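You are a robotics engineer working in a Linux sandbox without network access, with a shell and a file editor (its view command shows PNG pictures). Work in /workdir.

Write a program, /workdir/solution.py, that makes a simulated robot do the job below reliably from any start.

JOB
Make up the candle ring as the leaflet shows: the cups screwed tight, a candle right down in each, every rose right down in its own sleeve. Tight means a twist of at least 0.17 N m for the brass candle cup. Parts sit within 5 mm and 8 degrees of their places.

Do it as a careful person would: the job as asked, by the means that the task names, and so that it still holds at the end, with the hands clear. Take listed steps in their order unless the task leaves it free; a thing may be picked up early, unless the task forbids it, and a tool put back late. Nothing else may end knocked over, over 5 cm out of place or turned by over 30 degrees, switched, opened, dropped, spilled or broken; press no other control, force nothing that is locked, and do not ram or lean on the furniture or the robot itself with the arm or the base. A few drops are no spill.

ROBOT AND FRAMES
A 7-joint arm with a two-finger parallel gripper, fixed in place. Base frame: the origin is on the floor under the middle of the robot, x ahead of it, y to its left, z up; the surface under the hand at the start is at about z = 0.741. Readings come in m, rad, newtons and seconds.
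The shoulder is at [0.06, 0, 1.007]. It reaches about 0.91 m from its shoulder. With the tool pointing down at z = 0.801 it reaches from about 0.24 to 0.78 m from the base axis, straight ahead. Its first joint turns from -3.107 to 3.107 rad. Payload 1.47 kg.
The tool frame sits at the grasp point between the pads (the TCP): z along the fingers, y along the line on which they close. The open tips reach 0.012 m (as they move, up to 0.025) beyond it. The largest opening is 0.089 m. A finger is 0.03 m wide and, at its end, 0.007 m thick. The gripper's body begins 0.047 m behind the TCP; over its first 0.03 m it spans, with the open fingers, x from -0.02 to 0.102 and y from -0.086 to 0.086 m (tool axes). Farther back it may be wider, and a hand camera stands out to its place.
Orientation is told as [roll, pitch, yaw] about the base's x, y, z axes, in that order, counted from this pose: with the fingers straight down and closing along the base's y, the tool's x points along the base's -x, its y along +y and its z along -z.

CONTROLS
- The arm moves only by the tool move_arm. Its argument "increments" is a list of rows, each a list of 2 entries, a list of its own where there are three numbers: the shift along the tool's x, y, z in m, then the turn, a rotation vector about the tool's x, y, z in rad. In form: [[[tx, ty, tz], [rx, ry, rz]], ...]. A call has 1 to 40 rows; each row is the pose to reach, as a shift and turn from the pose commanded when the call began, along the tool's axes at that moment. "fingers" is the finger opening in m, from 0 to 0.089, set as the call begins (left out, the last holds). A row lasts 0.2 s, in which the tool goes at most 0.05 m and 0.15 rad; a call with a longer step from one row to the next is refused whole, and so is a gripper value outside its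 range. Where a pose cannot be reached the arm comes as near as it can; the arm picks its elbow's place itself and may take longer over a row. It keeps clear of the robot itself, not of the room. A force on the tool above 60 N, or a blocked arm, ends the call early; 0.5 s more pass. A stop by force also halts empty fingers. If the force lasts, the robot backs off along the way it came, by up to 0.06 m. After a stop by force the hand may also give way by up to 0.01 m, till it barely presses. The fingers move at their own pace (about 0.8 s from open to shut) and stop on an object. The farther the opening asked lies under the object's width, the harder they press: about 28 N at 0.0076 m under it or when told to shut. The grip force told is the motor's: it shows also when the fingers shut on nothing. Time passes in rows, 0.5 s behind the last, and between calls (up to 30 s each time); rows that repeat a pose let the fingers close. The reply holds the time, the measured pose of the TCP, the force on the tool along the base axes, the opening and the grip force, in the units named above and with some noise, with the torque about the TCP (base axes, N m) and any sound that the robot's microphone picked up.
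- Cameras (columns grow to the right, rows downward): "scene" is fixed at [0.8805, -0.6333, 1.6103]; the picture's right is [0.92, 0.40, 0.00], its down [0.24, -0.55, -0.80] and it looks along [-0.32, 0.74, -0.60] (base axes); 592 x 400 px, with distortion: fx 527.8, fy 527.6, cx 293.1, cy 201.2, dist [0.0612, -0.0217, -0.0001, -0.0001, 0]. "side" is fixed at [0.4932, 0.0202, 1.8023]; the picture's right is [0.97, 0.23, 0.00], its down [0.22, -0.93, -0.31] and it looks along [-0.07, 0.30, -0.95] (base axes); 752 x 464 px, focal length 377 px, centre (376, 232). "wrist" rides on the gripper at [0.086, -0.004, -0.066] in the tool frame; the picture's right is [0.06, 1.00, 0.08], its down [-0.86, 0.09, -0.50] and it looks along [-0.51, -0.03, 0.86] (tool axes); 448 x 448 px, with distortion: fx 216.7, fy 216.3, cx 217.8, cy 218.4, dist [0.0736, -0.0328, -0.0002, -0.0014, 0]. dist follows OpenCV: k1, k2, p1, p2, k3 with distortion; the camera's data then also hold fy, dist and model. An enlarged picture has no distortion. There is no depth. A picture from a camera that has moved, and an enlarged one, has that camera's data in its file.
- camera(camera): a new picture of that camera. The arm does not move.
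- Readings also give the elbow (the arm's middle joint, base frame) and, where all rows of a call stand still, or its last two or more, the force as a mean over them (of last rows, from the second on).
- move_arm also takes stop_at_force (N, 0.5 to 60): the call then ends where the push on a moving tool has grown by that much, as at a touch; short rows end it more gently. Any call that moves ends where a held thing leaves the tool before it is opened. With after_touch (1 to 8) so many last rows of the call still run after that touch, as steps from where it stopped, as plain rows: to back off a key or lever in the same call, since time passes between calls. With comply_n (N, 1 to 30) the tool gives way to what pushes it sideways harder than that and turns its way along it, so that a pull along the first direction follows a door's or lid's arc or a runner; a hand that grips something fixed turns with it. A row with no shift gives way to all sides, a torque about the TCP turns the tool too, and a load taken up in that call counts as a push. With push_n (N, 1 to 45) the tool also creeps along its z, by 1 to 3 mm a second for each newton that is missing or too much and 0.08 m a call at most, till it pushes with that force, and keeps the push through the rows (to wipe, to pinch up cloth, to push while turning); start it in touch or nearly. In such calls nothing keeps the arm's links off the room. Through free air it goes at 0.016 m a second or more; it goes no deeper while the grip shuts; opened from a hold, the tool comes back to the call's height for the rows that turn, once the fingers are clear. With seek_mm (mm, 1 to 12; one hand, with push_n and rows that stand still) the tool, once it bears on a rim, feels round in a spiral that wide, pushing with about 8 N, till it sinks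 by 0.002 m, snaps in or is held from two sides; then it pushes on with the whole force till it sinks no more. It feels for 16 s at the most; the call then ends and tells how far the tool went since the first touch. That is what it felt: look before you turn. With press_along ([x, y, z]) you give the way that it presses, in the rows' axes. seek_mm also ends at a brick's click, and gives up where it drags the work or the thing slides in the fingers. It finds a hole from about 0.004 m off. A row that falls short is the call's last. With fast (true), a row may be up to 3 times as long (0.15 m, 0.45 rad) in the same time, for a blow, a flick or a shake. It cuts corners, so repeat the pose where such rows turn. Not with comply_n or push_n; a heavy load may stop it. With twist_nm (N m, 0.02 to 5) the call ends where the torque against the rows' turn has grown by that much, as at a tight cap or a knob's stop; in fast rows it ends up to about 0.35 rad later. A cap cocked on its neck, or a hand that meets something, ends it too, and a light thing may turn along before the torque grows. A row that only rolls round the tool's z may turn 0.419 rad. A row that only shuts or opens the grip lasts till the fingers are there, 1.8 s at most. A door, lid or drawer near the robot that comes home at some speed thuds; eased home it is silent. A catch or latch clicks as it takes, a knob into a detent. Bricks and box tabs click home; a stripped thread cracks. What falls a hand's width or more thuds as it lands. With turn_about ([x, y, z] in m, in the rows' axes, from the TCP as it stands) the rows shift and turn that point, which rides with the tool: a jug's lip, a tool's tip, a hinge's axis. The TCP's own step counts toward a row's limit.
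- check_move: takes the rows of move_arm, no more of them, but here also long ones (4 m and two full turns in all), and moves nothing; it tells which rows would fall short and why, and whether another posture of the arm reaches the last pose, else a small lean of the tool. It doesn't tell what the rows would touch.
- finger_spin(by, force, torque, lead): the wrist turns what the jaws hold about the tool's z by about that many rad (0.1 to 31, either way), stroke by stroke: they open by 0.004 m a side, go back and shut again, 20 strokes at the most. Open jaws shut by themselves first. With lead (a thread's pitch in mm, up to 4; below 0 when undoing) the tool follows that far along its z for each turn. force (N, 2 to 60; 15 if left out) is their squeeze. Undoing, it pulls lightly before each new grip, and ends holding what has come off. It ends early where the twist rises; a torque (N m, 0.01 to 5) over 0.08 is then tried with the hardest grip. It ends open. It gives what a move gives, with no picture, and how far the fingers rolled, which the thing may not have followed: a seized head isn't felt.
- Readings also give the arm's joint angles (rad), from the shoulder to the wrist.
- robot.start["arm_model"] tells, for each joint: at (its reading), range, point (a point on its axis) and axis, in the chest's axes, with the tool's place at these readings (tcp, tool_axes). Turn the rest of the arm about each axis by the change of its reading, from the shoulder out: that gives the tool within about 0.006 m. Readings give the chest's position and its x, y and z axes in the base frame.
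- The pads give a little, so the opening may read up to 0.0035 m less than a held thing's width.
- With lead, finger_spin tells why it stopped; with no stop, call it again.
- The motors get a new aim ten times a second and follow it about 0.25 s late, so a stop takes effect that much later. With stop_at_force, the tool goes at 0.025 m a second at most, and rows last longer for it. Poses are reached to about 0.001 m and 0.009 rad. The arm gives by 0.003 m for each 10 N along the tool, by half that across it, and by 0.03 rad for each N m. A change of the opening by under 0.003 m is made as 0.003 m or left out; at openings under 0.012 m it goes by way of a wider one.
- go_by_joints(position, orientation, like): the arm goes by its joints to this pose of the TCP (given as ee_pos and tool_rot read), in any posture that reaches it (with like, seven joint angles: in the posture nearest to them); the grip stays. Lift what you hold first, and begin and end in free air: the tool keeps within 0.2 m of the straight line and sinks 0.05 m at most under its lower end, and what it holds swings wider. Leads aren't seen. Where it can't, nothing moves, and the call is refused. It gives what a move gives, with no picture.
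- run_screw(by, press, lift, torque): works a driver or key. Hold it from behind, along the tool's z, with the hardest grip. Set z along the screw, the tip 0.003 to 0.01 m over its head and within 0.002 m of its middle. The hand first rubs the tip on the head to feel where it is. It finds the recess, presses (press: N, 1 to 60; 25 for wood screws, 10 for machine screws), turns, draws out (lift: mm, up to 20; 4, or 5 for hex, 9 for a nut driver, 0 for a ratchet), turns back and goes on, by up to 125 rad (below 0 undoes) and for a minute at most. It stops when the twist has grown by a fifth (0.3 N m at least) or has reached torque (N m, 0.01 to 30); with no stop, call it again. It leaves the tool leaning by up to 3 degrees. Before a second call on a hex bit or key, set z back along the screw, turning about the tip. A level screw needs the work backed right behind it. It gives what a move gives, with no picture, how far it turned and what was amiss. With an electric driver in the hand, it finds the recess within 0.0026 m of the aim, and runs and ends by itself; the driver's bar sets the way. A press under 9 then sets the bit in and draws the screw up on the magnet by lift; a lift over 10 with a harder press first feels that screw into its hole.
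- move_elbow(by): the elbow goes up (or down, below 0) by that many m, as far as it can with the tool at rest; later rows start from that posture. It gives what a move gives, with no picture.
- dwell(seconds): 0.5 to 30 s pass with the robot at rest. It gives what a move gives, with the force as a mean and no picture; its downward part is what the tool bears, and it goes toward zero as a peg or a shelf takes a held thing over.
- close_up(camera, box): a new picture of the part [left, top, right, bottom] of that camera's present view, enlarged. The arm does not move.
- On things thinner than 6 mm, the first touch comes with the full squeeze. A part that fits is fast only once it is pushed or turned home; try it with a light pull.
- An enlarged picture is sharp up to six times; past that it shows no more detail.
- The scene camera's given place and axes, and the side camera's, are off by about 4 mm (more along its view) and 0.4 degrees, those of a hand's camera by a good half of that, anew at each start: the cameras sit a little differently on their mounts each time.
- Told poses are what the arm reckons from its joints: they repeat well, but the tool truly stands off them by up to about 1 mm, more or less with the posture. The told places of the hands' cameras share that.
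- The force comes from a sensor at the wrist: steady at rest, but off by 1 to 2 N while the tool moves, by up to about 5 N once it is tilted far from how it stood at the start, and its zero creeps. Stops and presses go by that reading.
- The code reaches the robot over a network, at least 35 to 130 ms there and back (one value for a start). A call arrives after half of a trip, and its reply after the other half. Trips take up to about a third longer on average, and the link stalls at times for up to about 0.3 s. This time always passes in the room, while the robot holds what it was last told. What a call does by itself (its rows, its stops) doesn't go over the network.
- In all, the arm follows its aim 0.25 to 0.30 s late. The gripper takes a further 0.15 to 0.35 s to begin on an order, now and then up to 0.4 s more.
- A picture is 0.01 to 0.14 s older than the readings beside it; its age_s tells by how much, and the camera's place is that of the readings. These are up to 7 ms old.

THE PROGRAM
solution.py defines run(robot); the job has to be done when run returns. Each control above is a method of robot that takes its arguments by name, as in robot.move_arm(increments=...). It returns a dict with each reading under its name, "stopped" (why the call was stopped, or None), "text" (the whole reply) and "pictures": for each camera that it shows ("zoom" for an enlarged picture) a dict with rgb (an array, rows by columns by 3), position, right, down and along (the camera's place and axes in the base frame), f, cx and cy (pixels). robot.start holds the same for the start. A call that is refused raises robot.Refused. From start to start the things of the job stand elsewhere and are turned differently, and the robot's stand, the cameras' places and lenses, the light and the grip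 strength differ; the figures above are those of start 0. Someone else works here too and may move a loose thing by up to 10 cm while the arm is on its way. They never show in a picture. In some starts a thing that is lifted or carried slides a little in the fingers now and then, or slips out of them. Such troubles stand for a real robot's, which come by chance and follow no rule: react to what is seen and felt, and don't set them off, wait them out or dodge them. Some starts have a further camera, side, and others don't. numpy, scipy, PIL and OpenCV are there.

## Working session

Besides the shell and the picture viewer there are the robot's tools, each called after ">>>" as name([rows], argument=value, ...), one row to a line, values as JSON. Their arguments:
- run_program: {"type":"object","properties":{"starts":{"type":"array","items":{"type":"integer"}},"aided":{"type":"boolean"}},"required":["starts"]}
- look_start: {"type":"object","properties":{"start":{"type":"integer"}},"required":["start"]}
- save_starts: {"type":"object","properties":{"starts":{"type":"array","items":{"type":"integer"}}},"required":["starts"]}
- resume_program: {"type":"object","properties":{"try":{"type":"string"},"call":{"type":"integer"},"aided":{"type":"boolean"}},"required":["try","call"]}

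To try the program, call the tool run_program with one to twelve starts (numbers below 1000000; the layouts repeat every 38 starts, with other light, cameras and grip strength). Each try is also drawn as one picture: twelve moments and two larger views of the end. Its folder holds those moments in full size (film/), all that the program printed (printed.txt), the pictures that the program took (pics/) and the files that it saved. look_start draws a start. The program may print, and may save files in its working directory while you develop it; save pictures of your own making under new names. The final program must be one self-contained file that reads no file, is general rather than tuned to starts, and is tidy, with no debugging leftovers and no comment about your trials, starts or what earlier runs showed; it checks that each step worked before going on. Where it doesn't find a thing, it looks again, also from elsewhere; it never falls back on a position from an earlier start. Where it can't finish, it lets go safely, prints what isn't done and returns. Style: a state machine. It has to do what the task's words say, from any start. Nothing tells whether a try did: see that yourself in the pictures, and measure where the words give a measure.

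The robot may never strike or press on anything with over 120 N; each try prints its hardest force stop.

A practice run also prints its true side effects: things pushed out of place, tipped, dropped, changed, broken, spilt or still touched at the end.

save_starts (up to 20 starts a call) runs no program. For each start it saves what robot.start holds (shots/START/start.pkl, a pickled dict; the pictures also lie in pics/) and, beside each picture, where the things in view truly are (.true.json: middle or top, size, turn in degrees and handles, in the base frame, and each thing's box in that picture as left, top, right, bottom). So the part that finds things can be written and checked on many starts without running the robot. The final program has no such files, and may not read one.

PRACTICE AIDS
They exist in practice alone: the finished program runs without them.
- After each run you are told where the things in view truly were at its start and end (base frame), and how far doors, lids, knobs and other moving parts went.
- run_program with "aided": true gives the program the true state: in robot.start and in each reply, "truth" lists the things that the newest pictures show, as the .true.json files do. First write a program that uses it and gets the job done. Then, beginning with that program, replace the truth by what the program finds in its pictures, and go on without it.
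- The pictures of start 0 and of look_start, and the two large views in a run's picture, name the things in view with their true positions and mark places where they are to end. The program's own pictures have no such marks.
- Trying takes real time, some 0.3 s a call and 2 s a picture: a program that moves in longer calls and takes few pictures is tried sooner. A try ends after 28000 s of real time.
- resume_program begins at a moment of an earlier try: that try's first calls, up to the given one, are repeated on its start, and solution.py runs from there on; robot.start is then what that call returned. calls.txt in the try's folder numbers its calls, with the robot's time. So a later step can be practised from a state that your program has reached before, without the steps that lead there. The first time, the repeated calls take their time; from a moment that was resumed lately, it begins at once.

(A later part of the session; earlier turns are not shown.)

View /workdir/v/m.png

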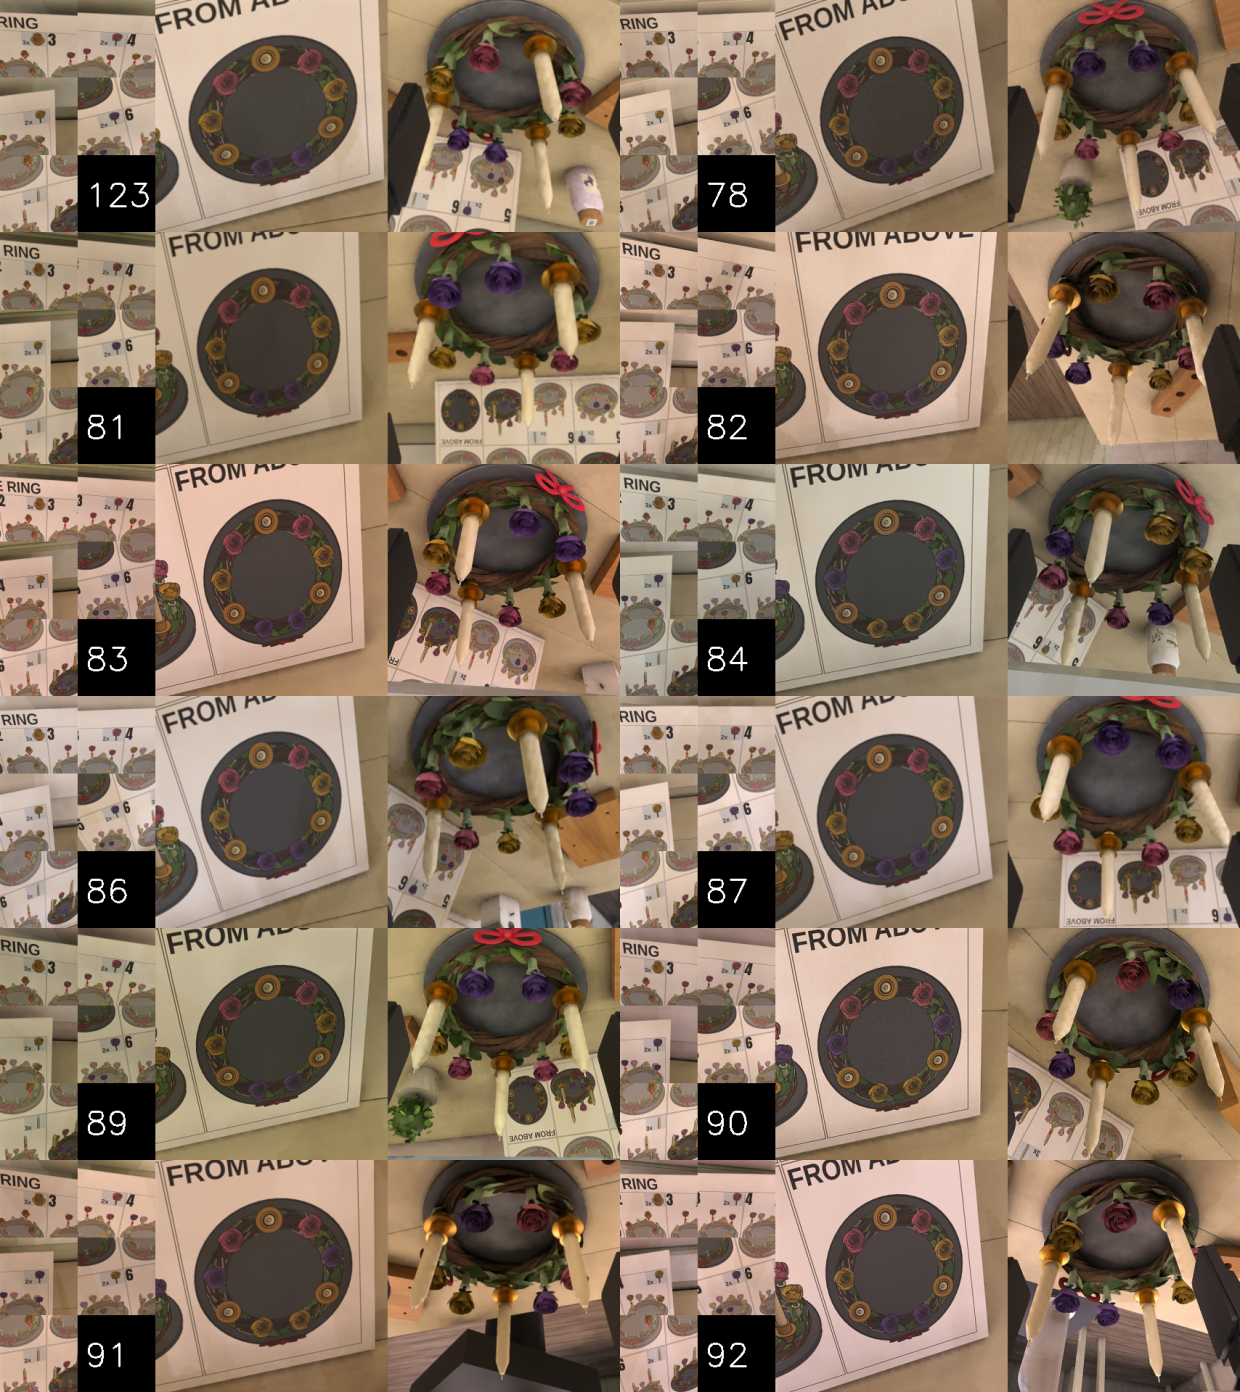

